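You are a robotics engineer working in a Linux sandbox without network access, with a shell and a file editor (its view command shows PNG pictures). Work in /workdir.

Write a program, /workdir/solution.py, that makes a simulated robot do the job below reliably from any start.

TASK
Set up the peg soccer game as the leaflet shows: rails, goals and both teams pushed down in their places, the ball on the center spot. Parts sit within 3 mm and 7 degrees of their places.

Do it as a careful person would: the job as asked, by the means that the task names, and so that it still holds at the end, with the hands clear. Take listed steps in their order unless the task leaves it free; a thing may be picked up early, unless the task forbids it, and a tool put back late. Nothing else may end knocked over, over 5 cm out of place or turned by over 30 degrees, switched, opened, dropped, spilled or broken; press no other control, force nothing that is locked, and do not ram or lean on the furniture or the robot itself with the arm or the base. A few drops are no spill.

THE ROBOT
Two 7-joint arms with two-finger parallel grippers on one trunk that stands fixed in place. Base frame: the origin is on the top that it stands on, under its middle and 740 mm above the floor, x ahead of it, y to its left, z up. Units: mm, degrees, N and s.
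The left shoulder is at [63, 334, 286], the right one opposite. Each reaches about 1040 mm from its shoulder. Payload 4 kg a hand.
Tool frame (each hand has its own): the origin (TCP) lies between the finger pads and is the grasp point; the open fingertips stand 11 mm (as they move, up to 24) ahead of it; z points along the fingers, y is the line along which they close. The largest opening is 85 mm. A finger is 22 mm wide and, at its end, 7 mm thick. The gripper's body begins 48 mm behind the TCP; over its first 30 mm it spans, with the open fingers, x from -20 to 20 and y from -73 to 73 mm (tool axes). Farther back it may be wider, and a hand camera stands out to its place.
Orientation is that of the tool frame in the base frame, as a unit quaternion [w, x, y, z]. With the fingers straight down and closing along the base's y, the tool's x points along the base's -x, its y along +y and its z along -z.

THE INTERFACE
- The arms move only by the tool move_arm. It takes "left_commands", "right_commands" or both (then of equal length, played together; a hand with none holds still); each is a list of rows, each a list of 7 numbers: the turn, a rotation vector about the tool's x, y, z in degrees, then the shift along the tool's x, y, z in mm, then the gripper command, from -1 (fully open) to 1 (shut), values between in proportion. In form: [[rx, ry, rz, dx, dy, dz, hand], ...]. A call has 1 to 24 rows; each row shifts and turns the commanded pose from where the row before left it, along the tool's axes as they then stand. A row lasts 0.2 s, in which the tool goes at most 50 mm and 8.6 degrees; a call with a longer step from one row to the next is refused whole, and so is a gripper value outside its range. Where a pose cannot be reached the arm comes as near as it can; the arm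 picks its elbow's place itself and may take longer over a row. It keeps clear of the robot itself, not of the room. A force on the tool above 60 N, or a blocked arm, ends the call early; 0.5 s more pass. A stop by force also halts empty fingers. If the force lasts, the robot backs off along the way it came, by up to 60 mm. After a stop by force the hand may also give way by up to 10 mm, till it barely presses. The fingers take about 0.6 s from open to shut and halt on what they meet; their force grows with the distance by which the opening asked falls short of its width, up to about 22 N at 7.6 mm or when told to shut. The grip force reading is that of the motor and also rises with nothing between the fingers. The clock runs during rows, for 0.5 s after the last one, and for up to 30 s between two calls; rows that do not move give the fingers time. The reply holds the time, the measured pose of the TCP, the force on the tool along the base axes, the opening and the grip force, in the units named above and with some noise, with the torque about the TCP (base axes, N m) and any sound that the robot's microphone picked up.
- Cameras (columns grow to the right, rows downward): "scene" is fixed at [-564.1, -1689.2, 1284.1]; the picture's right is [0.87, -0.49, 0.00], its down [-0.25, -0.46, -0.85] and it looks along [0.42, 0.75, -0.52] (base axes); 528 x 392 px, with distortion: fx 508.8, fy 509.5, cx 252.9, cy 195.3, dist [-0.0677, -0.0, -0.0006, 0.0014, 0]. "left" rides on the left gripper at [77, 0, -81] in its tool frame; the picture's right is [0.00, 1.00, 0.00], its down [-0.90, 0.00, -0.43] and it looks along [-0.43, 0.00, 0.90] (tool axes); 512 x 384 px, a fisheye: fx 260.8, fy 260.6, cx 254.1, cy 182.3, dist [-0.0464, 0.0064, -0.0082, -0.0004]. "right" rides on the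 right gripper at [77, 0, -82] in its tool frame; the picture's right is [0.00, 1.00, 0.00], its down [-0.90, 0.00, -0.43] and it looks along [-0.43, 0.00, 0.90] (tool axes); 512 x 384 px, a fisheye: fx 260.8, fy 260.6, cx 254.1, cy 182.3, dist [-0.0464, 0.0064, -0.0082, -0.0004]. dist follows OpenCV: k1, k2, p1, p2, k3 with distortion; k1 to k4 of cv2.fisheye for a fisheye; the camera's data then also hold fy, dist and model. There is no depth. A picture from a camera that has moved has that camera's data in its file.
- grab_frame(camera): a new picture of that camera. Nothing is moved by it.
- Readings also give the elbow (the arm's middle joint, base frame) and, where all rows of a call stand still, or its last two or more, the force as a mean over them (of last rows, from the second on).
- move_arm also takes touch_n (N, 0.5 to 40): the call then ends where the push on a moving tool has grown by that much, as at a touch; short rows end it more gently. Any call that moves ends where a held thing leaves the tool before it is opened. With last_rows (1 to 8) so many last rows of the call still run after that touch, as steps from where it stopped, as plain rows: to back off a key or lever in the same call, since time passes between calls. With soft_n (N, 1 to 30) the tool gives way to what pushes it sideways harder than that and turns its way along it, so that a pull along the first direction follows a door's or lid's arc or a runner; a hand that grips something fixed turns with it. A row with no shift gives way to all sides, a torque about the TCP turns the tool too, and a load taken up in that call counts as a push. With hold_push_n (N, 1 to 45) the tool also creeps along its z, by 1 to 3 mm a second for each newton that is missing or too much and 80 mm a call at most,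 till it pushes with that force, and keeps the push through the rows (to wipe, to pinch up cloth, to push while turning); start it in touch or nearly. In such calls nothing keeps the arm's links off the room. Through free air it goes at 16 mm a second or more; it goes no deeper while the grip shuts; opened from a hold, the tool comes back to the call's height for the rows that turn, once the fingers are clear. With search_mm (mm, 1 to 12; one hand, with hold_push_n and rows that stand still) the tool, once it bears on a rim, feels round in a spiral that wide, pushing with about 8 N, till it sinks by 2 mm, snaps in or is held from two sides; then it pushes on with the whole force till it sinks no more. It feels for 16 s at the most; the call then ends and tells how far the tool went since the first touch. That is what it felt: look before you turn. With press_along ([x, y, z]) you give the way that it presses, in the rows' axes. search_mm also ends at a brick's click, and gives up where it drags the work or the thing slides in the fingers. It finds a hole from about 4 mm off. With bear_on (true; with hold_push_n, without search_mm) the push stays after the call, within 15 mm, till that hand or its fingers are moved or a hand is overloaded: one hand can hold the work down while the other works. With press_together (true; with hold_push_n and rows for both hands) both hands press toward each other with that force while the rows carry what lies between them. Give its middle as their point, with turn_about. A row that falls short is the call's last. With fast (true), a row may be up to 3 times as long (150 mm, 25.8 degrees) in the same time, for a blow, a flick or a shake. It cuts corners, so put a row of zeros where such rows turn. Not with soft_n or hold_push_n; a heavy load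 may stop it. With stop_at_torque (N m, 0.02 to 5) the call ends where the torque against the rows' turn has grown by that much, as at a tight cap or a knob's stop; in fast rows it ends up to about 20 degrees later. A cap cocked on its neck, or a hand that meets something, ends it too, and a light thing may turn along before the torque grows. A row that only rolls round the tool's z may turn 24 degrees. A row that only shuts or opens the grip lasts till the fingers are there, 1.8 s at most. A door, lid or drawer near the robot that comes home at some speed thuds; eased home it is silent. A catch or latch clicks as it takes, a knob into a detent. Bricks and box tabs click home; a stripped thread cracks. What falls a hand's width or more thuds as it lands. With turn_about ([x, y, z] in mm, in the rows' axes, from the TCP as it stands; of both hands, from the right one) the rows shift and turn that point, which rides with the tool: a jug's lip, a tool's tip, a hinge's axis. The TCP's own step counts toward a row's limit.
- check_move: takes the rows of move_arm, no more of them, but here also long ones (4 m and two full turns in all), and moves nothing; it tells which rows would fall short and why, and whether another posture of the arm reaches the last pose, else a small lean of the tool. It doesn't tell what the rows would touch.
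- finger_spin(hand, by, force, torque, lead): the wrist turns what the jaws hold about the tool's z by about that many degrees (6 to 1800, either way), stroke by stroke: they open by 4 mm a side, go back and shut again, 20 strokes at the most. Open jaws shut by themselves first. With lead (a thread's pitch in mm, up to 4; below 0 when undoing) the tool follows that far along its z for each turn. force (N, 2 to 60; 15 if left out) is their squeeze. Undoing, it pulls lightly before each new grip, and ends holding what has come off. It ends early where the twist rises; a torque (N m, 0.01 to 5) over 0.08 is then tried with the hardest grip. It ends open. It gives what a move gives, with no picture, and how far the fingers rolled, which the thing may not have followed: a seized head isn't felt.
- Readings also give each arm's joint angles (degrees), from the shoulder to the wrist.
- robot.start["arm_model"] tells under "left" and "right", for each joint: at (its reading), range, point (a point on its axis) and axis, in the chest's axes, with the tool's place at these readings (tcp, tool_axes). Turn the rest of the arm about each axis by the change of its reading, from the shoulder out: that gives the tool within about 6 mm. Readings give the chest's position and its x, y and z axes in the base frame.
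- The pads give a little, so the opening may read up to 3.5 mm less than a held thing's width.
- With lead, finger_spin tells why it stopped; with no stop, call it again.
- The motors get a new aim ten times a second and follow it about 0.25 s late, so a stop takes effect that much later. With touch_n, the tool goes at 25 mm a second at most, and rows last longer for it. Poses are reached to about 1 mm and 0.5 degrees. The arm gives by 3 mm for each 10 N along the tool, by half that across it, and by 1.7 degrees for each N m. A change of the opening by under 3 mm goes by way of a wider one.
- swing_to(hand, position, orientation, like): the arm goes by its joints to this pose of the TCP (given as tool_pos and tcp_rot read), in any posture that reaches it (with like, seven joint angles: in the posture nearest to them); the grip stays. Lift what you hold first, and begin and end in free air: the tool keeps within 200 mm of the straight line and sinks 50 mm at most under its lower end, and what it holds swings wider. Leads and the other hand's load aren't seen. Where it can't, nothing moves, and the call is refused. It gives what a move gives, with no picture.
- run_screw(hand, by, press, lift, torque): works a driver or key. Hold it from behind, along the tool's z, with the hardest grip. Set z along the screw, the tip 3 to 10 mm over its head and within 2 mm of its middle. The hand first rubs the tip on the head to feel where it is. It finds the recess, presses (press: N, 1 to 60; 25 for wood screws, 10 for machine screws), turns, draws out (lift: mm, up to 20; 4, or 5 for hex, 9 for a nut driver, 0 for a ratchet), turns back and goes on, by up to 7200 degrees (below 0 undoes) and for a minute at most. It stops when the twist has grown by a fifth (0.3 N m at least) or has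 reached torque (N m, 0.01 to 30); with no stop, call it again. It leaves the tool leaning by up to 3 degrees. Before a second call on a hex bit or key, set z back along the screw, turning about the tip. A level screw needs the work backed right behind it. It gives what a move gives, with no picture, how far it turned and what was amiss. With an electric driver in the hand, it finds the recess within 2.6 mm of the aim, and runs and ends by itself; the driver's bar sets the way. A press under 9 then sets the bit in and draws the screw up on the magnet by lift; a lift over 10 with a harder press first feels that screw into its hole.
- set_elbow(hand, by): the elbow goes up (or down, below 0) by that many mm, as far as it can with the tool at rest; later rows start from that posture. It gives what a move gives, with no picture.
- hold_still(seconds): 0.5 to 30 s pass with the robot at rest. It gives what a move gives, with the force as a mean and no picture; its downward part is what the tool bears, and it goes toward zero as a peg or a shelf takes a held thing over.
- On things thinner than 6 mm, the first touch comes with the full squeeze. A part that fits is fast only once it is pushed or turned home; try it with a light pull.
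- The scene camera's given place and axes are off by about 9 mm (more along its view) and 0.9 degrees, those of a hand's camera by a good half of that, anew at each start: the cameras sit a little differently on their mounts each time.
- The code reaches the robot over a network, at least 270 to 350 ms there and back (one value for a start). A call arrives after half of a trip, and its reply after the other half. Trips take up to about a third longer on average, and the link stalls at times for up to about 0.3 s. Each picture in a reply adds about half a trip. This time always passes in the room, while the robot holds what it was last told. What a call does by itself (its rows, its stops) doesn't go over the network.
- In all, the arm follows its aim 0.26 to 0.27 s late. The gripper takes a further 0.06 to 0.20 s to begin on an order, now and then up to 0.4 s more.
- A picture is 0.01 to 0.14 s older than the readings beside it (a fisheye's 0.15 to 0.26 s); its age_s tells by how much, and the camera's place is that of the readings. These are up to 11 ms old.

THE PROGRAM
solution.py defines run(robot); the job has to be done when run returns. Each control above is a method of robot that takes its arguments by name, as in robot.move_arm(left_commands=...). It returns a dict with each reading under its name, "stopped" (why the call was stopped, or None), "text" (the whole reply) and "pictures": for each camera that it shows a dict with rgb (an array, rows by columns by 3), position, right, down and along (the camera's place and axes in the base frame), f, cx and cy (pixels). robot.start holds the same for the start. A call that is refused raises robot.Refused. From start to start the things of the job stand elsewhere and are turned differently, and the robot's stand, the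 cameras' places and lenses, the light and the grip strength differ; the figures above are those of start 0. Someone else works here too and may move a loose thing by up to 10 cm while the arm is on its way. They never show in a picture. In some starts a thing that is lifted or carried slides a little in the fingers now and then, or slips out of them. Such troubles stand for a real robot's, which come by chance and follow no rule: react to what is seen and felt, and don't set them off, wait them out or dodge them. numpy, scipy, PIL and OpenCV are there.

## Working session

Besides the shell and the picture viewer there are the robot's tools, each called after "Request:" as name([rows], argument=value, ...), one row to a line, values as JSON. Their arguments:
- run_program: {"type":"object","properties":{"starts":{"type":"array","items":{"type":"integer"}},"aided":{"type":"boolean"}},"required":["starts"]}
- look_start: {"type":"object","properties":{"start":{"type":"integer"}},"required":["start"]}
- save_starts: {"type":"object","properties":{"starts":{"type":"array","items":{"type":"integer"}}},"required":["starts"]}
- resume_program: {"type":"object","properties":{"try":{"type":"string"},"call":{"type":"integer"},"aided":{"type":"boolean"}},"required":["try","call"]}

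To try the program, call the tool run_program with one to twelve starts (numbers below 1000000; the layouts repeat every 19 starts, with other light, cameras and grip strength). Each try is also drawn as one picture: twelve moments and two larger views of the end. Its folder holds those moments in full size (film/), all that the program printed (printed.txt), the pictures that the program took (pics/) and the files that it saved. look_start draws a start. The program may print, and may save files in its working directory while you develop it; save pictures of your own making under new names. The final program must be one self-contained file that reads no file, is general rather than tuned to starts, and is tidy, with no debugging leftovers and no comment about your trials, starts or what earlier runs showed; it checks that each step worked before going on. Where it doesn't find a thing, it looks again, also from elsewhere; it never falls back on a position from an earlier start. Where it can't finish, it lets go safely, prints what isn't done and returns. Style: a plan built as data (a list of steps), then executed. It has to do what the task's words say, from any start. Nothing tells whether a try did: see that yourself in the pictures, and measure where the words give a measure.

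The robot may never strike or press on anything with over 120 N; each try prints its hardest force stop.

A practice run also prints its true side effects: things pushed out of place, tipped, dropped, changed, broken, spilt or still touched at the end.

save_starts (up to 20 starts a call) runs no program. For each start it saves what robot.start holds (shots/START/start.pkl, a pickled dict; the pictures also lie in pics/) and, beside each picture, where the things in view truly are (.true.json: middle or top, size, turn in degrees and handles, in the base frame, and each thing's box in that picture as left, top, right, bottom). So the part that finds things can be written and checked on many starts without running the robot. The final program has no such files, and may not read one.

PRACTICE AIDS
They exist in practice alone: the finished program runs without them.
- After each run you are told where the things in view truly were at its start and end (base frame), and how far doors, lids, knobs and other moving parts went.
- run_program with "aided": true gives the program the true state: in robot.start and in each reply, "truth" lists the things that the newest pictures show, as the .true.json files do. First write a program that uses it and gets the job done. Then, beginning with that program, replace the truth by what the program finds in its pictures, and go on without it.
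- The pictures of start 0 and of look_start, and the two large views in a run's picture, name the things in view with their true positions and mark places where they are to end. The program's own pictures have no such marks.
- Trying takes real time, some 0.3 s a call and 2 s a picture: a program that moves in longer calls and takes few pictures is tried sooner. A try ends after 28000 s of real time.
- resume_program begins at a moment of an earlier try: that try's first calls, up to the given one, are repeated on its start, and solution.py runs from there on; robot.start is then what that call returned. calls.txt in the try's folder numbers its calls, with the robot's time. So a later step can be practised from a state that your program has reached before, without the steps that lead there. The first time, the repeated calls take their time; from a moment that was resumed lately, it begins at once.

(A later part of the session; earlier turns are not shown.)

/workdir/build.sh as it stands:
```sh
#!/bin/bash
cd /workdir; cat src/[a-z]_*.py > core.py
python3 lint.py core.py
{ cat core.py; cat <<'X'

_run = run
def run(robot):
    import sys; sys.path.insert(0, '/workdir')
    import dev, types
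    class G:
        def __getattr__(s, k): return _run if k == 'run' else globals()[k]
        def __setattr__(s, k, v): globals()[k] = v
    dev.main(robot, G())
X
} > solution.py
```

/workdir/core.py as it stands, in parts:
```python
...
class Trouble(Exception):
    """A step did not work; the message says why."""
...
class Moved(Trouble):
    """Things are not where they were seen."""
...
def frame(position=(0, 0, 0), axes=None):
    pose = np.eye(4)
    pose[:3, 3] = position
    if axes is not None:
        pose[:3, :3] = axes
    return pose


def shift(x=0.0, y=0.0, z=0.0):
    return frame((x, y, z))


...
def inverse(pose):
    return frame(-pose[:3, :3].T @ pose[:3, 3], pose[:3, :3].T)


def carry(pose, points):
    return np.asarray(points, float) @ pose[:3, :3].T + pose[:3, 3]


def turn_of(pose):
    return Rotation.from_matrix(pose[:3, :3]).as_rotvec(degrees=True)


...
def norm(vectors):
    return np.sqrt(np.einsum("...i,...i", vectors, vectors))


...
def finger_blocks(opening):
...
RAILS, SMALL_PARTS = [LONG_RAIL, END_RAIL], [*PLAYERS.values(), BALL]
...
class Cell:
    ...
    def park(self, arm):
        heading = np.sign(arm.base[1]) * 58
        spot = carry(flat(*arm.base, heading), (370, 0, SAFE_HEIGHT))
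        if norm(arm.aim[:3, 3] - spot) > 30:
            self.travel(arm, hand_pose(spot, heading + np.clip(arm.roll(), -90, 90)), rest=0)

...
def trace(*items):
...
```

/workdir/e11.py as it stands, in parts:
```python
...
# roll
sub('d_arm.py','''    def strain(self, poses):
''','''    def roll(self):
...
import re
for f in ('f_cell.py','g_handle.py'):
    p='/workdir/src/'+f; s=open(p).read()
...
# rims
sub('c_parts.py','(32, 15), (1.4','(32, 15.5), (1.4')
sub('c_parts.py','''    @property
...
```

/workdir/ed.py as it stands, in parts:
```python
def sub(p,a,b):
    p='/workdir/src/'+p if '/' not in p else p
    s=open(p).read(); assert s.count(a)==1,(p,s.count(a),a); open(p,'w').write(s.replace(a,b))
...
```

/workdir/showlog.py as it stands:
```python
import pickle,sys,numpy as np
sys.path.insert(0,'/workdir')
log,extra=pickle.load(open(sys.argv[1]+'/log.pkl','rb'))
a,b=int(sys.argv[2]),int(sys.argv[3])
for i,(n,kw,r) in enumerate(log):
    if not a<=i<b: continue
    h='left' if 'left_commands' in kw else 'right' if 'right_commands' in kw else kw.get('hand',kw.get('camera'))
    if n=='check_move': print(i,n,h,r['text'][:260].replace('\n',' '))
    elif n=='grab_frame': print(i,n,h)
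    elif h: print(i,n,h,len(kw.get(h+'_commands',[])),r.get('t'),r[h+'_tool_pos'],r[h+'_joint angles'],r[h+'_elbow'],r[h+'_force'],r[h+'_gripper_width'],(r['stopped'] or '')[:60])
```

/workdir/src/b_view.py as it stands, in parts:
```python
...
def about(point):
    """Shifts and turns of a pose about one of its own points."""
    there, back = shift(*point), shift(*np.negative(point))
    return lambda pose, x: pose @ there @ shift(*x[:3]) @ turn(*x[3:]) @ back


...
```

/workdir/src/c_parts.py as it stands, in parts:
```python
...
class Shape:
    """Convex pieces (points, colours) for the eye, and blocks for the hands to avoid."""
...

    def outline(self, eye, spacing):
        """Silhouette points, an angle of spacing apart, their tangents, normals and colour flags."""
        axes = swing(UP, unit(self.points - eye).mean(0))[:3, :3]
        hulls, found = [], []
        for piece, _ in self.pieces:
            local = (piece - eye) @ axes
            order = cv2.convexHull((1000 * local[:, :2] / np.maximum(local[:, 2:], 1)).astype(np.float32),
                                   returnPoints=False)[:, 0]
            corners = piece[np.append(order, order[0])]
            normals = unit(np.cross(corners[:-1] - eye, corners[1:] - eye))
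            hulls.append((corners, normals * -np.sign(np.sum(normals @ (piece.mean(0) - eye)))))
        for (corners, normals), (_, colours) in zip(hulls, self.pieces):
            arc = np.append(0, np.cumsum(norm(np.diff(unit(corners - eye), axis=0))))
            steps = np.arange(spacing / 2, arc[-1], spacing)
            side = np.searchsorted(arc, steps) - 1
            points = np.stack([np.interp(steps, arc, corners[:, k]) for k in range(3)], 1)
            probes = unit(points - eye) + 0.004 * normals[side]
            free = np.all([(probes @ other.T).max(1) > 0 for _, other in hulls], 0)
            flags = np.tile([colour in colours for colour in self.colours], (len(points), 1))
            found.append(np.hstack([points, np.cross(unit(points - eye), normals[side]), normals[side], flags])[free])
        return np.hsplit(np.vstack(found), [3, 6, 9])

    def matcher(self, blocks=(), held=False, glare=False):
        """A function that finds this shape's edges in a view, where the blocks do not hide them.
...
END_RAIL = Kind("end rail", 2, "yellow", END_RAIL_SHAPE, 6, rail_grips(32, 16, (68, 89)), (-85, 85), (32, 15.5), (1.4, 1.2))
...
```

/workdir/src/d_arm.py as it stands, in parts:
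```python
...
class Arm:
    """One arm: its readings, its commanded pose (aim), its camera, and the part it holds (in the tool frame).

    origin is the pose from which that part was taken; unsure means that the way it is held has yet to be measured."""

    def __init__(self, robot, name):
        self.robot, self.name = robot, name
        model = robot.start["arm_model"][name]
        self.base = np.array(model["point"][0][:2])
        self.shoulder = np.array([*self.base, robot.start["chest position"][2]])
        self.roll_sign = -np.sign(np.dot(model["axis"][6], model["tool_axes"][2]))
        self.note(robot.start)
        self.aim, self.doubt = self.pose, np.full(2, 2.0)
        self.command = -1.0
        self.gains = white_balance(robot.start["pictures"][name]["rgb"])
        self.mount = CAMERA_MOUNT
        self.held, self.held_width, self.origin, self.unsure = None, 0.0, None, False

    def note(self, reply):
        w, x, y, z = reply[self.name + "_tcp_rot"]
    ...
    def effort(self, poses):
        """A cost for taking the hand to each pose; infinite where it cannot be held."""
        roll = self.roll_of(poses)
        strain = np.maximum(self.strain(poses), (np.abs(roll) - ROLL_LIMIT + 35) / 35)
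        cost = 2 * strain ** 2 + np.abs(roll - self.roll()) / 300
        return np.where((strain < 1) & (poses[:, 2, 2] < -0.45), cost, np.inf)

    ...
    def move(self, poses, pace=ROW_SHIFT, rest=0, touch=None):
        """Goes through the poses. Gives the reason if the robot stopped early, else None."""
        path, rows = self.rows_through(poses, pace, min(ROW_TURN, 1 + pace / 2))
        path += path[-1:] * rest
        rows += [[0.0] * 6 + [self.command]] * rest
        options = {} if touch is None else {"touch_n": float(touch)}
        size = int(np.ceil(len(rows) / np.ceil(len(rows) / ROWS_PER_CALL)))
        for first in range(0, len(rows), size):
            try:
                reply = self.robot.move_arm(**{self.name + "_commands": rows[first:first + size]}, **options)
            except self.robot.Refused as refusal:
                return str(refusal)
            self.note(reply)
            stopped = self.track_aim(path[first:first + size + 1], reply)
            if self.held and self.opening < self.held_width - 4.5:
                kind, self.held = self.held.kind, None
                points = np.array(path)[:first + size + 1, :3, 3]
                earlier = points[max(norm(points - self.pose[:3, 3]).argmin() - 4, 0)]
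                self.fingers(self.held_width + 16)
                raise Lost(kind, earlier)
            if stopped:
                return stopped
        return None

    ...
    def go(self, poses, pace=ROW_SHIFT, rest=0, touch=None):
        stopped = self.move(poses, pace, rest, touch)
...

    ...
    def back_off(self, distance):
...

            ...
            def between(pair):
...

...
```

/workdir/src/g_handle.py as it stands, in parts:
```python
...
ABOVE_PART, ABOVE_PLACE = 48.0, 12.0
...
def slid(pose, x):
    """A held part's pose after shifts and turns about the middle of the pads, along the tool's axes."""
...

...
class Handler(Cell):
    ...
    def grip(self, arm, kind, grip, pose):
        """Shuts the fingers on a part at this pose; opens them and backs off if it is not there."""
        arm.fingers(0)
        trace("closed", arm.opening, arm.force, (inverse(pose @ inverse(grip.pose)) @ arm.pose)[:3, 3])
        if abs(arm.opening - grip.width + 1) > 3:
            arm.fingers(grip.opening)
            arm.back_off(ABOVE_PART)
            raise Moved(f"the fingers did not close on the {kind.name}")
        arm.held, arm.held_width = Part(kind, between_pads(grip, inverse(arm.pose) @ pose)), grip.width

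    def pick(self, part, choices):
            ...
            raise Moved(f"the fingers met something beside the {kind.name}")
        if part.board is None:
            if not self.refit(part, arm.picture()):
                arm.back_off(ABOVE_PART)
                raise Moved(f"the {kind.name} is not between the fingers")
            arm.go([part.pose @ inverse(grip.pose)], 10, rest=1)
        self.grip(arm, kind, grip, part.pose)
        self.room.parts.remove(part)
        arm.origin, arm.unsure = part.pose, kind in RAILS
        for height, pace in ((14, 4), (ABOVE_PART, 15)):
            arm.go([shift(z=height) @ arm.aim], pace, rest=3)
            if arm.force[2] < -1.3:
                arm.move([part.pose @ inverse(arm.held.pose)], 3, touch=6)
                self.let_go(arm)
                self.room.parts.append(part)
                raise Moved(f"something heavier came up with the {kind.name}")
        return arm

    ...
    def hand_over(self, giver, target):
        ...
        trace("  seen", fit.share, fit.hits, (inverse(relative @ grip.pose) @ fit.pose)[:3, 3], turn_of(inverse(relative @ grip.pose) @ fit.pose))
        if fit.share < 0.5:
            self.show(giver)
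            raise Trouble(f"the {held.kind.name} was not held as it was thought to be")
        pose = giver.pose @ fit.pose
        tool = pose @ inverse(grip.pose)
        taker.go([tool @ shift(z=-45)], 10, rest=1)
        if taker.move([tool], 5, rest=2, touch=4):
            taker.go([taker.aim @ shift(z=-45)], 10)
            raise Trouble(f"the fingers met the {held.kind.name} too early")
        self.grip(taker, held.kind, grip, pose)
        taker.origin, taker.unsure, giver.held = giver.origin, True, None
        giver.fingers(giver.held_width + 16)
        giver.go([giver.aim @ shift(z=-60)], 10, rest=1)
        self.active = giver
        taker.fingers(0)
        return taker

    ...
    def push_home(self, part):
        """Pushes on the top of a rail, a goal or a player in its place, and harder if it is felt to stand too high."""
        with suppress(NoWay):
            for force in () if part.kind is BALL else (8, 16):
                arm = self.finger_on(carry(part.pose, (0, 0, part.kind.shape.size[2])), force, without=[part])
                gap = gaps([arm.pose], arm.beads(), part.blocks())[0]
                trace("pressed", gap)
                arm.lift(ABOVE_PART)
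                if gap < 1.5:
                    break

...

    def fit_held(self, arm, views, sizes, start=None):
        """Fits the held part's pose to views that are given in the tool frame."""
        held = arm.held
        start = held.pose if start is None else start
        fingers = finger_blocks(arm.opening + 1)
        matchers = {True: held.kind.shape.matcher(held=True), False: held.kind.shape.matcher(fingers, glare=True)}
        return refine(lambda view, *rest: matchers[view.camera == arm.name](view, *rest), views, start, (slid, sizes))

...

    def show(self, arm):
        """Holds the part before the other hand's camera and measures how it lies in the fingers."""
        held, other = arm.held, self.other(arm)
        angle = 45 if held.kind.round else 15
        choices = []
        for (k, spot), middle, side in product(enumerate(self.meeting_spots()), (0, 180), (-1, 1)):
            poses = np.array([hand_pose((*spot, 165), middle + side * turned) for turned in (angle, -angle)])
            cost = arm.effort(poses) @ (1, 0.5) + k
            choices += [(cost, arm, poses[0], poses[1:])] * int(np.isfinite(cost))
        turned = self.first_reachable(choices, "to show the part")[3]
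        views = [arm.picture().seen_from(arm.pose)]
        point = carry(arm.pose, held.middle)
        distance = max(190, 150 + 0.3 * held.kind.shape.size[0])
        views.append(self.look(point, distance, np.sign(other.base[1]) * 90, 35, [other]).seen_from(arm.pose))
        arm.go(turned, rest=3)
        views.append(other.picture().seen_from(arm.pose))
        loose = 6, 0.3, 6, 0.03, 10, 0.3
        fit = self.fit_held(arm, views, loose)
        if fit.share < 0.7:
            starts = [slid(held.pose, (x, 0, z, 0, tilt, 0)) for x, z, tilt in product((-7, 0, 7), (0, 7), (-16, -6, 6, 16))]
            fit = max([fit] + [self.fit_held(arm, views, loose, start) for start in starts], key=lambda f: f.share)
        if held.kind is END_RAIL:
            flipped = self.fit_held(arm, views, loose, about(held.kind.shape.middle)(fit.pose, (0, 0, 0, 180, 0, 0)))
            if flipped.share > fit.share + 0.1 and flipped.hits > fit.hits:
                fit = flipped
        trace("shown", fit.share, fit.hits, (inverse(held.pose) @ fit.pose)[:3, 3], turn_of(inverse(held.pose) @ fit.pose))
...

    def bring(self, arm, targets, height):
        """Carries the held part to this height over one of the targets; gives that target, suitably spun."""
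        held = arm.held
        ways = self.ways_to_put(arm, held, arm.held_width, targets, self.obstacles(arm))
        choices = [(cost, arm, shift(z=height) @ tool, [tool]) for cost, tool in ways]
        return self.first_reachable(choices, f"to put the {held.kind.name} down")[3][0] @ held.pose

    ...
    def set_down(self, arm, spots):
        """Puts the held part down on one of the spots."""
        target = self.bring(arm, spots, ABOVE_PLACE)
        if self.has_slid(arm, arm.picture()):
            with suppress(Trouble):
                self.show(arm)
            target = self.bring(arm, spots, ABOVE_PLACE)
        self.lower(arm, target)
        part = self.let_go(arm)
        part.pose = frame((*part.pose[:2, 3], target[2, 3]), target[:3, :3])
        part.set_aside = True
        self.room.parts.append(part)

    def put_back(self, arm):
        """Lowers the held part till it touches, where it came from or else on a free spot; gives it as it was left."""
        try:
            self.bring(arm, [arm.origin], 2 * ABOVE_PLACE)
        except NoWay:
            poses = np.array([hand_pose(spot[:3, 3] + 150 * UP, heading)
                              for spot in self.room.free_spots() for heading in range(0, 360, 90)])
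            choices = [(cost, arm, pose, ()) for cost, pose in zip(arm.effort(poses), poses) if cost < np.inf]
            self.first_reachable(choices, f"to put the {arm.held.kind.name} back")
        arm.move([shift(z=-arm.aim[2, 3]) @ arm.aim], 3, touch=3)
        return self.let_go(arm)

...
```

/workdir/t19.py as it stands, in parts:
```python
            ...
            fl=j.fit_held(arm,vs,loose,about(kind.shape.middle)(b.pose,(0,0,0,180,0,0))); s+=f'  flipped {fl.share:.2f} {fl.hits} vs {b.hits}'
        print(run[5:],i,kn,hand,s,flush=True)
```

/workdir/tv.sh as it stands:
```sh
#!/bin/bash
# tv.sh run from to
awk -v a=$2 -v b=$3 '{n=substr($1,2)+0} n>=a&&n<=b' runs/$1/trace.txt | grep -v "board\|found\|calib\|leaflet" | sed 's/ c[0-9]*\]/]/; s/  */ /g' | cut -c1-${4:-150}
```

```bash
cd /workdir; python3 - <<'X'
from ed import *
sub('c_parts.py','''    def outline(self, eye, spacing):''','''    def face(self, side, colour):
        """The face of a flat shape on this side of its y."""
        return Shape([(points[points[:, 1] * side > 0], [colour]) for points, _ in self.pieces], [])

    def outline(self, eye, spacing):''')
sub('g_handle.py','''    def fit_held(self, arm, views, sizes, start=None):
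        """Fits the held part's pose to views that are given in the tool frame."""
        held = arm.held
        start = held.pose if start is None else start
        fingers = finger_blocks(arm.opening + 1)
        matchers = {True: held.kind.shape.matcher(held=True), False: held.kind.shape.matcher(fingers, glare=True)}
''','''    def fit_held(self, arm, views, sizes, start=None, shape=None):
        """Fits the held part's pose to views that are given in the tool frame; the other camera sees it as shape."""
        held = arm.held
        start = held.pose if start is None else start
        matchers = {True: held.kind.shape.matcher(held=True),
                    False: (shape or held.kind.shape).matcher(finger_blocks(arm.opening + 1), glare=True)}
''')
X
./build.sh
python3 - <<'X'
s=open('/workdir/t19.py').read()
a=s.index("        fits=["); b=s.index("        print(run")
s=s[:a]+'''        face=kind.shape.face(carry(inverse(P),vs[1].eye)[1],kind.colour)
        fits=[j.fit_held(arm,vs,loose,slid(P,(0,0,z,0,0,0)),sh) for z,sh in ((0,None),(0,face),(-5,face),(5,face))]
        b=max(fits[1:],key=lambda f:f.share)
        s=' '.join(f'{f.share:.2f}/{(inverse(P)@f.pose)[2,3]:5.1f}' for f in fits)
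        if kind is END_RAIL:
            fl=j.fit_held(arm,vs,loose,about(kind.shape.middle)(b.pose,(0,0,0,0,180,0)),face); s+=f'  flipped {fl.share:.2f} {fl.hits} vs {b.hits}'
'''+s[b:]
open('/workdir/t19.py','w').write(s)
X
python3 t19.py 0 > /tmp/a0.txt & python3 t19.py 1 > /tmp/a1.txt; wait; cat /tmp/a0.txt /tmp/a1.txt | sort -k3,3 -s
```

```text
attr? other T 632
021_start19 179 end rail right 0.67/ -4.4 0.97/  0.2 0.97/  0.2 0.97/  0.2  flipped 0.90 329 vs 377
021_start19 214 end rail right 0.68/ -3.9 0.98/  0.7 0.98/  0.7 0.98/  0.7  flipped 0.90 328 vs 384
021_start22 172 end rail right 0.71/ -4.4 0.97/  0.5 0.97/  0.5 0.96/  0.4  flipped 0.88 297 vs 375
021_start22 204 end rail right 0.70/ -3.9 0.96/  0.8 0.96/  0.8 0.97/  0.8  flipped 0.89 295 vs 375
021_start26 182 end rail right 0.66/ -2.5 0.94/  0.4 0.95/  0.3 0.96/  0.4  flipped 0.88 313 vs 384
021_start26 215 end rail right 0.65/ -2.6 0.96/  0.4 0.95/  0.4 0.98/  0.5  flipped 0.89 319 vs 389
021_start29 155 end rail right 0.72/ -3.7 0.96/  0.7 0.97/  0.7 0.97/  0.7  flipped 0.89 318 vs 385
021_start29 197 end rail right 0.72/ -4.6 0.96/ -0.3 0.96/ -0.3 0.95/ -0.3  flipped 0.87 312 vs 380
021_start32 245 end rail right 0.61/ -2.8 0.94/  0.2 0.95/  0.2 0.95/  0.1  flipped 0.87 308 vs 371
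021_start32 291 end rail left 0.82/ -0.6 0.81/ -0.5 0.83/ -0.4 0.82/ -0.4  flipped 0.80 279 vs 323
021_start35 160 end rail right 0.71/ -3.2 0.97/  1.4 0.96/  1.5 0.96/  1.5  flipped 0.87 302 vs 373
021_start35 204 end rail right 0.66/ -2.1 0.96/  0.9 0.95/  0.9 0.95/  0.9  flipped 0.88 306 vs 373
023_start102 151 end rail left 0.83/ -0.3 0.76/ -0.0 0.76/ -0.0 0.75/ -0.1  flipped 0.74 257 vs 297
023_start102 184 end rail left 0.84/  0.8 0.71/  1.0 0.71/  1.0 0.70/  1.0  flipped 0.75 254 vs 277
023_start106 197 end rail left 0.86/ -0.4 0.77/ -0.1 0.77/ -0.1 0.78/ -0.1  flipped 0.78 282 vs 301
023_start106 229 end rail left 0.88/  0.6 0.82/  0.8 0.80/  0.8 0.80/  0.8  flipped 0.82 295 vs 317
023_start110 167 end rail right 0.70/ -3.1 0.93/  1.6 0.94/  1.6 0.93/  1.6  flipped 0.90 320 vs 369
023_start115 179 end rail right 0.68/ -3.1 0.96/ -0.1 0.95/ -0.1 0.95/ -0.2  flipped 0.88 307 vs 377
021_start20 154 end rail right 0.72/ -6.1 0.96/ -1.4 0.96/ -1.4 0.96/ -1.4  flipped 0.86 300 vs 376
021_start20 196 end rail right 0.72/ -4.4 0.96/  0.4 0.96/  0.4 0.96/  0.4  flipped 0.88 310 vs 372
021_start28 189 end rail left 0.84/  0.6 0.63/  1.1 0.62/  1.1 0.63/  1.1  flipped 0.68 243 vs 250
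021_start30 157 end rail right 0.68/ -0.5 0.95/  2.1 0.94/  2.1 0.95/  2.1  flipped 0.89 318 vs 378
021_start30 191 end rail right 0.65/ -1.8 0.95/  1.0 0.95/  1.0 0.96/  1.0  flipped 0.89 317 vs 384
021_start33 177 end rail right 0.73/ -2.3 0.98/  2.4 0.97/  2.5 0.98/  2.4  flipped 0.89 314 vs 386
021_start33 209 end rail right 0.73/ -3.1 0.97/  1.6 0.97/  1.6 0.97/  1.6  flipped 0.89 315 vs 386
021_start37 148 end rail right 0.66/ -3.9 0.94/  0.6 0.94/  0.6 0.94/  0.6  flipped 0.88 315 vs 378
021_start37 181 end rail right 0.70/ -2.9 0.95/  1.5 0.95/  1.6 0.95/  1.6  flipped 0.88 318 vs 380
023_start104 152 end rail left 0.85/  0.2 0.73/  0.5 0.71/  0.2 0.72/  0.2  flipped 0.74 258 vs 283
023_start104 189 end rail right 0.72/ -5.2 0.98/ -0.7 0.98/ -0.7 0.98/ -0.7  flipped 0.89 314 vs 378
023_start108 193 end rail left 0.85/ -1.0 0.59/ -0.1 0.58/ -0.0 0.58/ -0.0  flipped 0.68 239 vs 227
023_start108 229 end rail left 0.85/  0.7 0.58/  1.2 0.58/  1.3 0.57/  1.3  flipped 0.66 233 vs 226
023_start112 152 end rail left 0.86/  0.2 0.79/  0.1 0.79/  0.2 0.79/  0.1  flipped 0.79 277 vs 314
023_start112 188 end rail left 0.87/ -0.2 0.72/  0.2 0.73/  0.2 0.72/  0.2  flipped 0.77 269 vs 286
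021_start19 108 long rail right 0.92/  0.3 0.94/  0.5 0.94/  0.5 0.93/  0.5
021_start19 138 long rail right 0.93/ -0.7 0.94/ -0.6 0.94/ -0.6 0.94/ -0.6
021_start22 85 long rail left 0.87/  0.1 0.75/  0.2 0.75/  0.4 0.75/  0.2
021_start22 127 long rail left 0.87/ -1.1 0.78/ -0.8 0.79/ -0.8 0.77/ -1.0
021_start26 83 long rail right 0.90/  0.3 0.93/  0.6 0.92/  0.6 0.92/  0.6
021_start26 128 long rail left 0.90/ -0.0 0.76/  0.3 0.76/  0.3 0.77/  0.3
021_start29 83 long rail right 0.87/ -0.9 0.91/ -0.6 0.91/ -0.6 0.91/ -0.6
021_start29 113 long rail right 0.90/ -0.6 0.94/ -0.4 0.93/ -0.4 0.94/ -0.4
021_start32 154 long rail left 0.86/  0.4 0.80/  0.7 0.80/  0.7 0.80/  0.7
021_start32 196 long rail left 0.88/ -0.9 0.81/ -0.6 0.82/ -0.5 0.81/ -0.6
021_start35 77 long rail right 0.88/ -0.3 0.94/ -0.1 0.94/ -0.1 0.94/ -0.2
021_start35 118 long rail right 0.90/  0.7 0.94/  1.2 0.94/  1.2 0.94/  1.1
023_start102 83 long rail right 0.93/ -0.3 0.95/ -0.1 0.94/ -0.2 0.95/ -0.2
023_start102 117 long rail left 0.91/  0.4 0.77/  0.8 0.77/  0.8 0.77/  0.8
023_start106 133 long rail left 0.91/ -0.7 0.81/ -0.5 0.82/ -0.5 0.82/ -0.5
023_start106 166 long rail left 0.94/  0.0 0.78/  0.2 0.79/  0.2 0.79/  0.2
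023_start110 85 long rail left 0.90/ -3.4 0.87/ -3.2 0.88/ -3.2 0.87/ -3.2
023_start110 116 long rail left 0.89/ -1.4 0.86/ -1.1 0.86/ -1.1 0.86/ -1.1
023_start115 118 long rail right 0.93/  0.9 0.94/  1.1 0.94/  1.2 0.94/  1.1
023_start115 148 long rail right 0.95/ -0.3 0.97/ -0.1 0.98/ -0.1 0.97/ -0.1
021_start20 83 long rail right 0.90/  0.2 0.96/  0.4 0.96/  0.3 0.96/  0.3
021_start20 113 long rail right 0.89/ -0.5 0.92/ -0.2 0.92/ -0.3 0.93/ -0.3
021_start28 110 long rail right 0.88/ -1.2 0.95/ -1.0 0.96/ -0.9 0.94/ -1.1
021_start30 77 long rail right 0.93/ -0.7 0.97/ -0.5 0.96/ -0.5 0.96/ -0.5
021_start30 112 long rail left 0.88/  0.8 0.73/  1.1 0.73/  1.1 0.73/  1.1
021_start33 85 long rail left 0.88/  1.0 0.76/  1.2 0.76/  1.2 0.76/  1.2
021_start33 128 long rail left 0.90/ -1.7 0.75/ -1.5 0.75/ -1.5 0.75/ -1.5
021_start37 77 long rail right 0.92/  1.4 0.94/  1.5 0.94/  1.6 0.94/  1.6
021_start37 117 long rail right 0.91/  0.0 0.93/  0.2 0.93/  0.1 0.93/  0.2
023_start104 84 long rail right 0.93/  0.4 0.95/  0.7 0.95/  0.7 0.95/  0.7
023_start108 121 long rail left 0.88/  1.1 0.74/  1.4 0.74/  1.4 0.73/  1.4
023_start108 161 long rail left 0.87/ -0.4 0.70/  0.1 0.71/  0.1 0.70/  0.1
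023_start112 83 long rail right 0.91/ -2.5 0.93/ -2.1 0.92/ -2.0 0.92/ -2.1
023_start112 120 long rail left 0.87/  1.0 0.72/  1.5 0.72/  1.5 0.72/  1.4
023_start24 116 long rail right 0.68/ -2.2 0.65/ -1.1 0.65/ -1.1 0.65/ -1.1
023_start24 523 long rail left 0.82/  1.3 0.72/  1.8 0.72/  1.8 0.72/  1.8
```

```bash
cd /workdir; cat > e12.py <<'X'
from ed import *
between('g_handle.py','''        loose = 6, 0.3, 6, 0.03, 10, 0.3
''','''    def bring(self''','''        fit = self.measure_held(arm, views)
        trace("shown", fit.share, fit.hits, (inverse(held.pose) @ fit.pose)[:3, 3], turn_of(inverse(held.pose) @ fit.pose))
        if fit.share > 0.45:
            held.pose = fit.pose
        arm.unsure, self.active = False, other
        self.park(other)

''')
sub('g_handle.py','''    def show(self, arm):''','''    def measure_held(self, arm, views):
        """The best fit of the held part, by its outline or a rail's near face; a fallen end rail may be upside down."""
        held, kind = arm.held, arm.held.kind
        side = carry(inverse(held.pose), views[-1].eye)[1]
        shapes = [kind.shape, kind.shape.face(side, kind.colour)] if kind in RAILS else [kind.shape]

        def best(*starts):
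            fits = [self.fit_held(arm, views, (6, 0.3, 6, 0.03, 10, 0.3), *pair) for pair in product(starts, shapes)]
            return max(fits, key=lambda fit: fit.share)

        fit = best(held.pose)
        if fit.share < 0.7:
            slides = product((-7, 0, 7), (0, 7), (-16, -6, 6, 16))
            fit = best(fit.pose, *(slid(held.pose, (x, 0, z, 0, tilt, 0)) for x, z, tilt in slides))
        if kind is END_RAIL and arm.origin.board is None:
            flipped = best(about(kind.shape.middle)(fit.pose, (0, 0, 0, 0, 180, 0)))
            return flipped if flipped.share > fit.share + 0.02 else fit
        return fit

    def show(self, arm):''')
sub('g_handle.py','''            with suppress(Trouble):
                self.show(arm)
            target''','''            with suppress(NoWay):
                self.show(arm)
            target''')
sub('g_handle.py','arm.origin, arm.unsure = part.pose, kind in RAILS','arm.origin, arm.unsure = part, kind in RAILS')
sub('g_handle.py','self.bring(arm, [arm.origin], 2 * ABOVE_PLACE)','self.bring(arm, [arm.origin.pose], 2 * ABOVE_PLACE)')
sub('d_arm.py','''    origin is the pose from which that part was taken; unsure means that the way it is held has yet to be measured."""''',
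'''    origin is that part as it lay before; unsure means that the way it is held has yet to be measured;
    failed lists the poses at which something went wrong, so that others are preferred."""''')
sub('d_arm.py','''None, 0.0, None, False
''','''None, 0.0, None, False
        self.failed = []
''')
sub('d_arm.py','''        return np.where((strain < 1)''','''        for pose in self.failed:
            alike = np.sum(poses[:, :3, :3] * pose[:3, :3], (1, 2)) > 1 + 2 * np.cos(np.radians(20))
            cost += 3 * (alike & (norm(poses[:, :3, 3] - pose[:3, 3]) < 60))
        return np.where((strain < 1)''')
sub('d_arm.py','''        if stopped:
            raise Trouble(f"the {self.name} arm did not arrive''','''        if stopped:
            self.failed.append(poses[-1])
            raise Trouble(f"the {self.name} arm did not arrive''')
sub('g_handle.py','''            arm.fingers(grip.opening)
            arm.back_off(ABOVE_PART)
            raise Moved(f"the fingers did not''','''            arm.failed.append(arm.aim)
            arm.fingers(grip.opening)
            arm.back_off(ABOVE_PART)
            raise Moved(f"the fingers did not''')
sub('g_handle.py','''            arm.back_off(ABOVE_PART)
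            raise Moved(f"the fingers met something beside the {kind.name}")''','''            arm.failed.append(tool)
            arm.back_off(ABOVE_PART)
            raise Moved(f"the fingers did not get down to the {kind.name}")''')
sub('g_handle.py','''                arm.move([part.pose @ inverse(arm.held.pose)], 3, touch=6)
''','''                arm.failed.append(tool)
                arm.move([part.pose @ inverse(arm.held.pose)], 3, touch=6)
''')
sub('g_handle.py','''            taker.go([taker.aim @ shift(z=-45)], 10)
''','''            taker.failed.append(tool)
            taker.go([taker.aim @ shift(z=-45)], 10)
''')
X
python3 e12.py; ./build.sh; for r in 106 115 102 112; do echo == $r; ./tv.sh 023_start$r 60 3000 130 | grep -v "in place\|no way\|own view\|push\|closed\|refit\|=== step" | grep -v "touch -\|touch 0\.\|\] pick" | head -50; done
```

```text
attr? other T 632
== 106
[133 t270] shown 0.90 294 [ 0.58 -0.12 -0.15] [0.01 0.22 0.28]
[141 t287] touch 10.46 [-0.09 -0.99] -0.02 [ 0.2 -0.1 -0.8] [ 0.01 0.01 -0.03]
[166 t333] shown 0.94 307 [ 0.08 -0.02 0.16] [0.01 0.16 0.13]
[174 t351] touch 8.18 [0.57 0.44] 0.07 [ 0.3 0.5 -0.1] [-0.02 -0. 0.06]
[197 t393] shown 0.85 335 [ 0.5 -0.36 0.12] [0.02 0.05 0.09]
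[229 t452] shown 0.88 338 [ 0.05 -0.09 0.24] [0.02 0.06 0.07]
[238 t471] touch 4.53 [-0.81 -0.35] -0.01 [ 0. -0.9 0.5] [-0.05 -0. 0.01]
[308 t596] shown 0.88 75 [ 0.29 0.15 -0.13] [ 0.01 0.38 -0.06]
[336 t654] INJECT drop red player row 5 of 7 
[352 t684] shown 0.84 90 [ -0.94 0.23 -15.65] [-0. 1.66 0. ]
[403 t780] INJECT drop red player row 3 of 12 
[405 t785] look for red player [ 416.43 -325.72 150. ]
[415 t803] trouble: the red player slipped out of the fingers
[548 t1069] INJECT drop blue player row 3 of 7 
[550 t1074] look for blue player [ 560.49 -396.42 54.27]
[560 t1094] trouble: the blue player slipped out of the fingers
[621 t1236] lowered -0.27 [-0.1 0.2 1.1]
== 115
[118 t205] shown 0.94 290 [ 0.29 -0.04 0.22] [ 0.01 0.21 -0.21]
[148 t264] shown 0.96 301 [ 1.1 0.04 -0.21] [-0.01 0.19 0.35]
[179 t324] shown 0.86 301 [ 0.09 -0.2 31.75] [-180. 0.21 0.14]
[186 t350] hand over right [390. -2.4 129.4] (0.12 [44.77 0.05]) 9.00 32
[189 t351] seen 0.92 172 [-1.58 -0.16 -0.46] [-0.63 0.07 -0.04]
[195 t364] trouble: no hand can get there to put the end rail down
[217 t423] hand over left [389.7 -2.2 130.2] (-159.93 [-42.27 -15.48]) 0.00 6
[220 t425] seen 0.79 198 [ 0.47 0.17 -0.18] [0.68 0.01 0.02]
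[236 t457] shown 0.93 323 [-1.67 -0.24 31.64] [-180. 0.29 0.36]
[243 t483] hand over right [389.4 -1.7 130.3] (0.25 [45.03 -0.02]) 9.00 32
[246 t484] seen 0.95 177 [-1.51 -0.1 -0.33] [-0.61 0.26 -0.22]
[252 t497] trouble: no hand can get there to put the end rail down
[274 t555] hand over left [390.6 -1.4 130.7] (-160.06 [-42.29 -15.43]) 0.00 6
[277 t557] seen 0.83 207 [ 0.37 0.08 -0.08] [ 0.13 -0.07 0.1 ]
[293 t591] shown 0.84 293 [-1.81 -0.28 31.73] [-179.99 0.17 0.33]
[300 t617] hand over right [390.7 -2.8 128.9] (0.00 [45.18 0. ]) 9.00 32
[303 t619] seen 0.93 141 [-1.46 -0.25 -0.27] [-0.62 0.08 -0.05]
[309 t633] trouble: no hand can get there to put the end rail down
[331 t690] hand over left [389.7 -2.4 130.4] (-159.81 [-42.31 -15.17]) 0.00 6
[334 t691] seen 0.91 213 [-1.34 0.95 -0.14] [1.61 0.1 0.19]
[350 t724] shown 0.94 328 [-0.08 -0.25 31.74] [-180. 0.18 0.37]
[357 t750] hand over right [389.5 -2.4 130.9] (-0.12 [45.03 0.19]) 9.00 32
[360 t751] seen 0.95 177 [-1.39 -0.06 0.04] [-0.5 0.24 -0.28]
[366 t764] trouble: no hand can get there to put the end rail down
[388 t823] hand over left [390.1 -2. 130.5] (-159.81 [-42.18 -15.27]) 0.00 6
[391 t825] seen 0.80 204 [ 0.17 0.35 -0.19] [0.34 0.12 0.19]
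[424 t869] shown 0.83 216 [-0.25 -0.26 -0.35] [-0. 0.42 -0.06]
[486 t959] hand over right [389. -3. 130.2] (0.25 [44.77 0.21]) 9.00 32
[489 t960] seen 0.90 181 [-0.9 1.4 -0.25] [ 3.58 -0.03 0.26]
[495 t973] trouble: no hand can get there to look
[515 t1021] hand over left [389.4 -2.3 130.7] (0.12 [-44.77 0.07]) 0.00 6
[518 t1023] seen 0.86 228 [-0.5 -0.75 0.15] [-1.11 0.03 -0.14]
[554 t1071] shown 0.84 210 [ 2.96 -0.04 -0.34] [ 0. 0.45 -0.11]
[750 t1470] lowered -0.30 [ 0.4 -0.1 0.6]
[780 t1486] look for red player [ 231.7 -334.29 27.15]
[800 t1569] trouble: no red player can be taken to its place
[888 t1731] INJECT drop blue player row 4 of 7 
[913 t1776] trouble: no hand can get there to show the part
[944 t1836] lowered 13.12 [-1. 0.1 1. ]
[1065 t2071] lowered 0.62 [-0.4 -0.6 -0.5]
== 102
[83 t208] shown 0.93 290 [ 1.07 -0.2 -0.15] [-0.01 0.09 0.29]
[117 t283] shown 0.92 295 [0.35 0.04 0.5 ] [0.01 0.09 0.19]
[125 t301] touch 11.60 [-0.29 0.95] -0.25 [-1.2 0.5 1.7] [ 0.02 0.14 -0.02]
[151 t348] shown 0.83 328 [0.66 0.1 0.15] [ 0.01 -0.25 -0.19]
[184 t412] shown 0.85 322 [0.2 0.08 0.2 ] [ 0.01 -0.12 -0.2 ]
[357 t743] shown 0.82 87 [-1.35 0.2 0.08] [0.02 0.69 0.08]
[406 t840] INJECT drop blue player row 3 of 13 
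[408 t846] look for blue player [ 486.77 -269.53 125. ]
[418 t864] trouble: the blue player slipped out of the fingers
[442 t926] INJECT drop blue player row 8 of 10 
[444 t933] look for blue player [ 468.83 -146.74 125. ]
[500 t1046] trouble: the blue player slipped out of the fingers
[535 t1178] lowered 0.47 [-0.2 0.4 0.1]
[551 t1207] INJECT drop blue player row 3 of 13 
[553 t1213] look for blue player [199.87 3.77 125. ]
[567 t1243] trouble: the blue player slipped out of the fingers
[625 t1399] lowered 0.30 [0.8 0. 0.7]
[670 t1492] lowered -0.37 [ 0.1 0.8 -0.5]
== 112
[83 t201] shown 0.90 295 [ 1.12 -0.16 0.36] [0. 0.55 0.58]
[91 t217] touch 11.35 [0.08 0.33] -0.08 [-0.1 0.4 1.5] [ 0.01 0.13 -0.03]
[120 t276] shown 0.87 274 [ 0.24 -0.2 -0.19] [ 0. -0.14 -0.04]
[152 t337] shown 0.85 339 [ 0.69 -0.13 0.18] [ 0. -0.56 -0.26]
[161 t355] touch 15.43 [-0.88 0.05] -0.11 [1.1 0.3 0.1] [-0. 0.01 0.01]
[165 t364] touch 13.69 [-0.88 -0.26] 0.01 [-0.6 -0. 0.7] [ 0. -0. -0.02]
[188 t405] shown 0.87 348 [ 0.7 -0.16 -0.11] [ 0.01 -0.29 -0.23]
[260 t535] INJECT drop red player row 0 of 12 
[262 t540] look for red player [363.97 77.81 98.21]
[272 t560] trouble: the red player slipped out of the fingers
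[291 t629] finger on left [-0.33 -0.51 26.27] [ 0.3 -0.8 0.5]
[291 t629] drag red player [ 42.68 -26.05 0. ]
[292 t633] dragged [-0.2 0.1 -0.4]
[293 t636] look for red player [407.59 55.14 23.37]
[368 t808] lowered 0.80 [0.7 0.3 1.2]
[434 t959] lowered -0.63 [0.7 0.7 1.2]
[456 t1002] touch 9.10 [-0.07 -0.03] -0.10 [ 0.59 -0.16 0.2 ] [ 0.01 -0.03 0.01]
[515 t1122] shown 0.69 54 [-1.66 0.22 0.22] [-0. 0.92 0.01]
[572 t1230] touch 8.49 [-0.23 -0.44] 0.03 [ 0.62 0.77 -1.5 ] [ 0.02 -0.01 -0.03]
[599 t1287] touch 10.60 [-0.85 -0.8 ] 0.15 [-0.37 -0.34 0.8 ] [ 0.01 0.01 -0. ]
[625 t1332] touch 8.70 [ 0.01 -0.3 ] -0.03 [0.09 1.1 0.4 ] [ 0.03 -0.02 0. ]
[655 t1390] touch 8.80 [1.06 0.04] 0.03 [-0.87 1.3 0.5 ] [0.06 0.02 0.04]
[668 t1419] look for ball [ 404.07 -292.68 10.4 ]
[678 t1434] trouble: the fingers met something beside the ball
[716 t1530] lowered 0.31 [ 0.1 -0.3 0.1]
```

```bash
cd /workdir; ./tv.sh 023_start115 690 1070 150 | grep -v "in place\|closed\|refit" | head -120
```

```text
[691 t1340] own view 0.74 14 0.46 [-0.38 0.05 -0.2 ]
[693 t1346] touch -0.10 [-0.39 -0.04] -0.10 [-1.49 0.53 0.8 ] [ 0.01 -0.03 0.01]
[694 t1348] push -0.10 [ 0.54 -1.09 1.4 ] [-0. 0.04 0.01]
[698 t1353] === step red player at (0, -40)
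[702 t1365] no way left [ 231.7 -334.29 88.27] (-168.81 [0. 0.])
[703 t1365] no way left [ 231.91 -332.52 89.81] (-96.81 [-9.93 1.19])
[704 t1365] no way left [ 231.7 -334.29 88.27] (-144.81 [0. 0.])
[705 t1365] no way left [ 230.27 -333.22 89.81] (143.19 [-5.99 -8.01])
[706 t1365] no way left [ 231.7 -334.29 88.27] (167.19 [ 0. -0.])
[707 t1365] no way left [ 231.17 -332.58 89.81] (-72.81 [-9.55 -2.96])
[708 t1365] no way left [ 232.61 -332.76 89.81] (-120.81 [-8.59 5.12])
[709 t1365] no way left [ 230.53 -332.94 89.81] (-48.81 [-7.53 -6.59])
[710 t1365] no way left [ 231.7 -334.29 88.27] (-24.81 [-0. 0.])
[711 t1365] no way left [ 231.7 -334.29 88.27] (-0.81 [-0. 0.])
[712 t1365] no way left [ 231.7 -334.29 88.27] (23.19 [-0. -0.])
[713 t1365] no way left [ 231.7 -334.29 88.27] (47.19 [-0. -0.])
[714 t1365] no way left [ 231.7 -334.29 88.27] (-168.81 [0. 0.])
[715 t1365] no way left [ 231.7 -334.29 88.27] (-144.81 [0. 0.])
[716 t1365] no way left [ 231.91 -332.52 89.81] (-96.81 [-9.93 1.19])
[717 t1365] no way left [ 231.7 -334.29 88.27] (167.19 [ 0. -0.])
[718 t1365] no way left [ 230.27 -333.22 89.81] (143.19 [-5.99 -8.01])
[719 t1365] no way left [ 231.17 -332.58 89.81] (-72.81 [-9.55 -2.96])
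[720 t1365] no way left [ 232.61 -332.76 89.81] (-120.81 [-8.59 5.12])
[721 t1365] no way left [ 230.53 -332.94 89.81] (-48.81 [-7.53 -6.59])
[722 t1365] no way left [ 231.7 -334.29 88.27] (-24.81 [-0. 0.])
[723 t1365] no way left [ 231.7 -334.29 88.27] (-0.81 [-0. 0.])
[724 t1365] no way left [ 231.7 -334.29 88.27] (23.19 [-0. -0.])
[725 t1365] no way left [ 231.7 -334.29 88.27] (47.19 [-0. -0.])
[726 t1365] no way left [ 288.43 -353.38 89.81] (-82.31 [-9.91 -1.34])
[727 t1365] no way left [ 288.99 -353.39 89.81] (-100.31 [-9.84 1.79])
[728 t1365] no way left [ 287.31 -353.99 89.81] (139.69 [-6.47 -7.63])
[729 t1365] no way left [ 287.58 -353.73 89.81] (-52.31 [-7.91 -6.11])
[730 t1365] no way left [ 289.67 -353.67 89.81] (-124.31 [-8.26 5.64])
[731 t1365] no way left [ 286.96 -354.64 89.81] (163.69 [-2.81 -9.6 ])
[732 t1365] no way left [ 287.1 -354.3 89.81] (-28.31 [-4.74 -8.8 ])
[735 t1440] pick blue player right [ 290.38 -355.64 41.81] (-16.31 [2.81 9.6 ]) 0.83 18
[748 t1464] own view 0.95 20 0.67 [-0.57 -0.06 -0.28]
[750 t1470] lowered -0.30 [ 0.4 -0.1 0.6]
[757 t1486] no way left [ 231.7 -334.29 88.27] (-168.81 [0. 0.])
[758 t1486] no way left [ 231.91 -332.52 89.81] (-96.81 [-9.93 1.19])
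[759 t1486] no way left [ 231.7 -334.29 88.27] (-144.81 [0. 0.])
[760 t1486] no way left [ 230.27 -333.22 89.81] (143.19 [-5.99 -8.01])
[761 t1486] no way left [ 231.7 -334.29 88.27] (167.19 [ 0. -0.])
[762 t1486] no way left [ 231.17 -332.58 89.81] (-72.81 [-9.55 -2.96])
[763 t1486] no way left [ 232.61 -332.76 89.81] (-120.81 [-8.59 5.12])
[764 t1486] no way left [ 230.53 -332.94 89.81] (-48.81 [-7.53 -6.59])
[765 t1486] no way left [ 231.7 -334.29 88.27] (-24.81 [-0. 0.])
[766 t1486] no way left [ 231.7 -334.29 88.27] (-0.81 [-0. 0.])
[767 t1486] no way left [ 231.7 -334.29 88.27] (23.19 [-0. -0.])
[768 t1486] no way left [ 231.7 -334.29 88.27] (47.19 [-0. -0.])
[769 t1486] no way left [ 231.7 -334.29 88.27] (-168.81 [0. 0.])
[770 t1486] no way left [ 231.7 -334.29 88.27] (-144.81 [0. 0.])
[771 t1486] no way left [ 231.91 -332.52 89.81] (-96.81 [-9.93 1.19])
[772 t1486] no way left [ 231.7 -334.29 88.27] (167.19 [ 0. -0.])
[773 t1486] no way left [ 230.27 -333.22 89.81] (143.19 [-5.99 -8.01])
[774 t1486] no way left [ 231.17 -332.58 89.81] (-72.81 [-9.55 -2.96])
[775 t1486] no way left [ 232.61 -332.76 89.81] (-120.81 [-8.59 5.12])
[776 t1486] no way left [ 230.53 -332.94 89.81] (-48.81 [-7.53 -6.59])
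[777 t1486] no way left [ 231.7 -334.29 88.27] (-24.81 [-0. 0.])
[778 t1486] no way left [ 231.7 -334.29 88.27] (-0.81 [-0. 0.])
[779 t1486] no way left [ 231.7 -334.29 88.27] (23.19 [-0. -0.])
[780 t1486] no way left [ 231.7 -334.29 88.27] (47.19 [-0. -0.])
[780 t1486] look for red player [ 231.7 -334.29 27.15]
[790 t1545] no way left [ 276.5 -265.79 241.45] (56.82 [-12.55 8.21])
[800 t1569] trouble: no red player can be taken to its place
[851 t1646] === step red player at (0, -40)
[858 t1679] pick red player left [ 231.39 -332.2 41.81] (-92.98 [-9.99 0.52]) 0.83 18
[871 t1700] own view 0.95 19 0.37 [ 0.2 -0.06 -0.2 ]
[873 t1706] touch -0.10 [ 0.14 -0.25] -0.08 [-0.12 -0.38 0.5 ] [ 0.01 -0.01 0.01]
[874 t1708] push -0.10 [ 0.57 -0.19 -0. ] [-0.01 -0.02 -0.02]
[878 t1713] === step blue player at (0, -85)
[881 t1721] pick blue player left [159.45 -47.05 41.81] (-96.92 [-9.93 1.2 ]) 0.83 18
[888 t1731] INJECT drop blue player row 4 of 7 
[894 t1742] own view 0.00 0 0.00 [0. 0. 0.]
[897 t1742] no way left [339.83 -4.54 165. ] (-45.00 [-0. 0.])
[900 t1742] no way left [339.83 -4.54 165. ] (45.00 [-0. -0.])
[913 t1776] trouble: no hand can get there to show the part
[925 t1796] === step blue player at (0, -85)
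[933 t1825] own view 0.00 0 0.00 [ 0. -0. 0.]
[936 t1825] no way left [339.93 -5.09 165. ] (-45.00 [-0. 0.])
[939 t1825] no way left [339.93 -5.09 165. ] (45.00 [-0. -0.])
[944 t1836] lowered 13.12 [-1. 0.1 1. ]
[950 t1847] pick blue player left [180.93 -63.95 41.81] (-107.85 [-9.52 3.06]) 0.83 18
[963 t1867] own view 0.85 17 0.22 [ 0.19 -0.08 -0.07]
[965 t1873] touch -0.10 [0.01 0.22] 0.15 [-0.43 0.26 -0.6 ] [ 0.06 0.04 -0.02]
[966 t1875] push -0.10 [-0.33 -0.64 0.2 ] [-0.01 0.04 -0.02]
[970 t1880] === step blue player at (-48, -60)
[973 t1888] pick blue player left [ 152.87 -169.86 40.27] (-124.53 [0. 0.]) 0.00 18
[986 t1908] own view 0.95 20 0.63 [-0.1 0.01 -0.36]
[988 t1914] touch 0.20 [-0.11 0.23] -0.02 [-0.62 0.25 1.8 ] [ 0.03 -0.01 0. ]
[989 t1916] push 0.20 [-0.4 0.45 0.7 ] [ 0.02 0.03 -0.01]
[993 t1921] === step blue player at (48, -20)
[999 t1939] pick blue player right [ 442.88 -333.63 24.16] (91.56 [59.98 1.63]) 3.50 18
[1013 t1963] own view 0.81 21 0.56 [-0.45 -0.21 -0.24]
[1015 t1969] touch 0.04 [-0.45 -0.36] -0.09 [-0.56 -0.17 0.7 ] [-0. 0.01 0.01]
[1016 t1971] push 0.04 [ 1.14 -0.08 0.6 ] [-0.01 -0. 0.02]
[1020 t1976] === step blue player at (0, 40)
[1023 t1984] pick blue player right [134.56 83.63 40.27] (156.18 [-0. -0.]) 0.00 18
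[1036 t2005] own view 0.72 13 0.71 [-0.66 -0.08 0.2 ]
[1038 t2011] touch -0.20 [ 0.03 -0.65] 0.08 [ 0.01 -0.28 0.7 ] [-0.03 -0.02 0. ]
[1039 t2013] push -0.20 [ 0.67 -0.74 0.4 ] [-0.01 -0. -0.01]
[1043 t2018] === step ball on the center spot
[1050 t2045] pick ball left [ 220.96 -132.91 28.42] (-144.04 [-0.08 -0.04]) 0.00 20
[1063 t2065] own view 0.93 14 0.11 [-0.03 -0.01 0.11]
[1065 t2071] lowered 0.62 [-0.4 -0.6 -0.5]
```

```bash
cd /workdir; ./tv.sh 023_start112 660 720 150 | grep -v "in place"; python3 showlog.py runs/023_start112 662 669
```

```text
[660 t1398] === step ball on the center spot
[663 t1411] pick ball right [ 403.92 -292.59 28.59] (90.05 [-0.01 0.01]) 0.00 20
[665 t1412] refit ball [ 404.07 -292.68 0.4 ] [ 0.15 -0.08 0. ] 0.93 27
[668 t1419] look for ball [ 404.07 -292.68 10.4 ]
[678 t1434] trouble: the fingers met something beside the ball
[695 t1476] === step ball on the center spot
[701 t1505] pick ball right [ 403.96 -292.53 28.2 ] (-90.00 [0.03 0.01]) 0.00 20
[703 t1506] refit ball [ 404.12 -292.69 0.01] [ 0.16 -0.18 0. ] 1.00 33
[706 t1511] refit ball [ 404.07 -292.36 0.01] [-0.05 0.34 0. ] 0.91 30
[708 t1514] closed 19.90 [-0.23 -0.18 0. ] [-1.08 -0.5 0.3 ]
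[714 t1525] own view 0.93 14 0.16 [-0.04 0.1 0.12]
[716 t1530] lowered 0.31 [ 0.1 -0.3 0.1]
662 move_arm right 13 1408.7 [405.8, -292.8, 123.2] [-15.6, 23.9, -27.9, 119.7, 17.0, 40.0, 66.9] [220.5, -379.3, 673.0] [-0.5, -0.6, -0.3] 27.7 
663 move_arm right 6 1410.7 [402.9, -292.0, 78.1] [-11.7, 29.3, -23.7, 123.1, 21.9, 31.4, 62.1] [261.0, -380.1, 651.4] [-0.2, 0.4, 0.2] 27.7 
664 move_arm right 2 1412.2 [403.0, -292.0, 78.1] [-11.7, 29.3, -23.7, 123.1, 21.9, 31.4, 62.1] [261.0, -380.1, 651.4] [0.1, 0.0, 0.1] 35.5 
665 grab_frame right
666 move_arm right 2 1413.9 [403.9, -292.5, 78.1] [-11.8, 29.4, -23.7, 123.0, 21.9, 31.5, 62.3] [258.6, -381.4, 653.2] [-0.7, 0.0, -0.2] 35.5 
667 move_arm right 12 1416.8 [404.4, -290.7, 38.9] [-7.7, 34.6, -18.9, 124.6, 26.1, 24.3, 58.3] [294.6, -366.9, 632.7] [0.2, 1.1, 0.5] 35.5 stopped in row 10 (right hand): the force on the tool change
668 move_arm right 6 1418.8 [403.9, -291.1, 86.1] [-12.4, 28.4, -24.7, 122.5, 21.2, 33.0, 62.6] [255.2, -379.5, 658.7] [0.5, 0.1, -0.5] 35.5 
```

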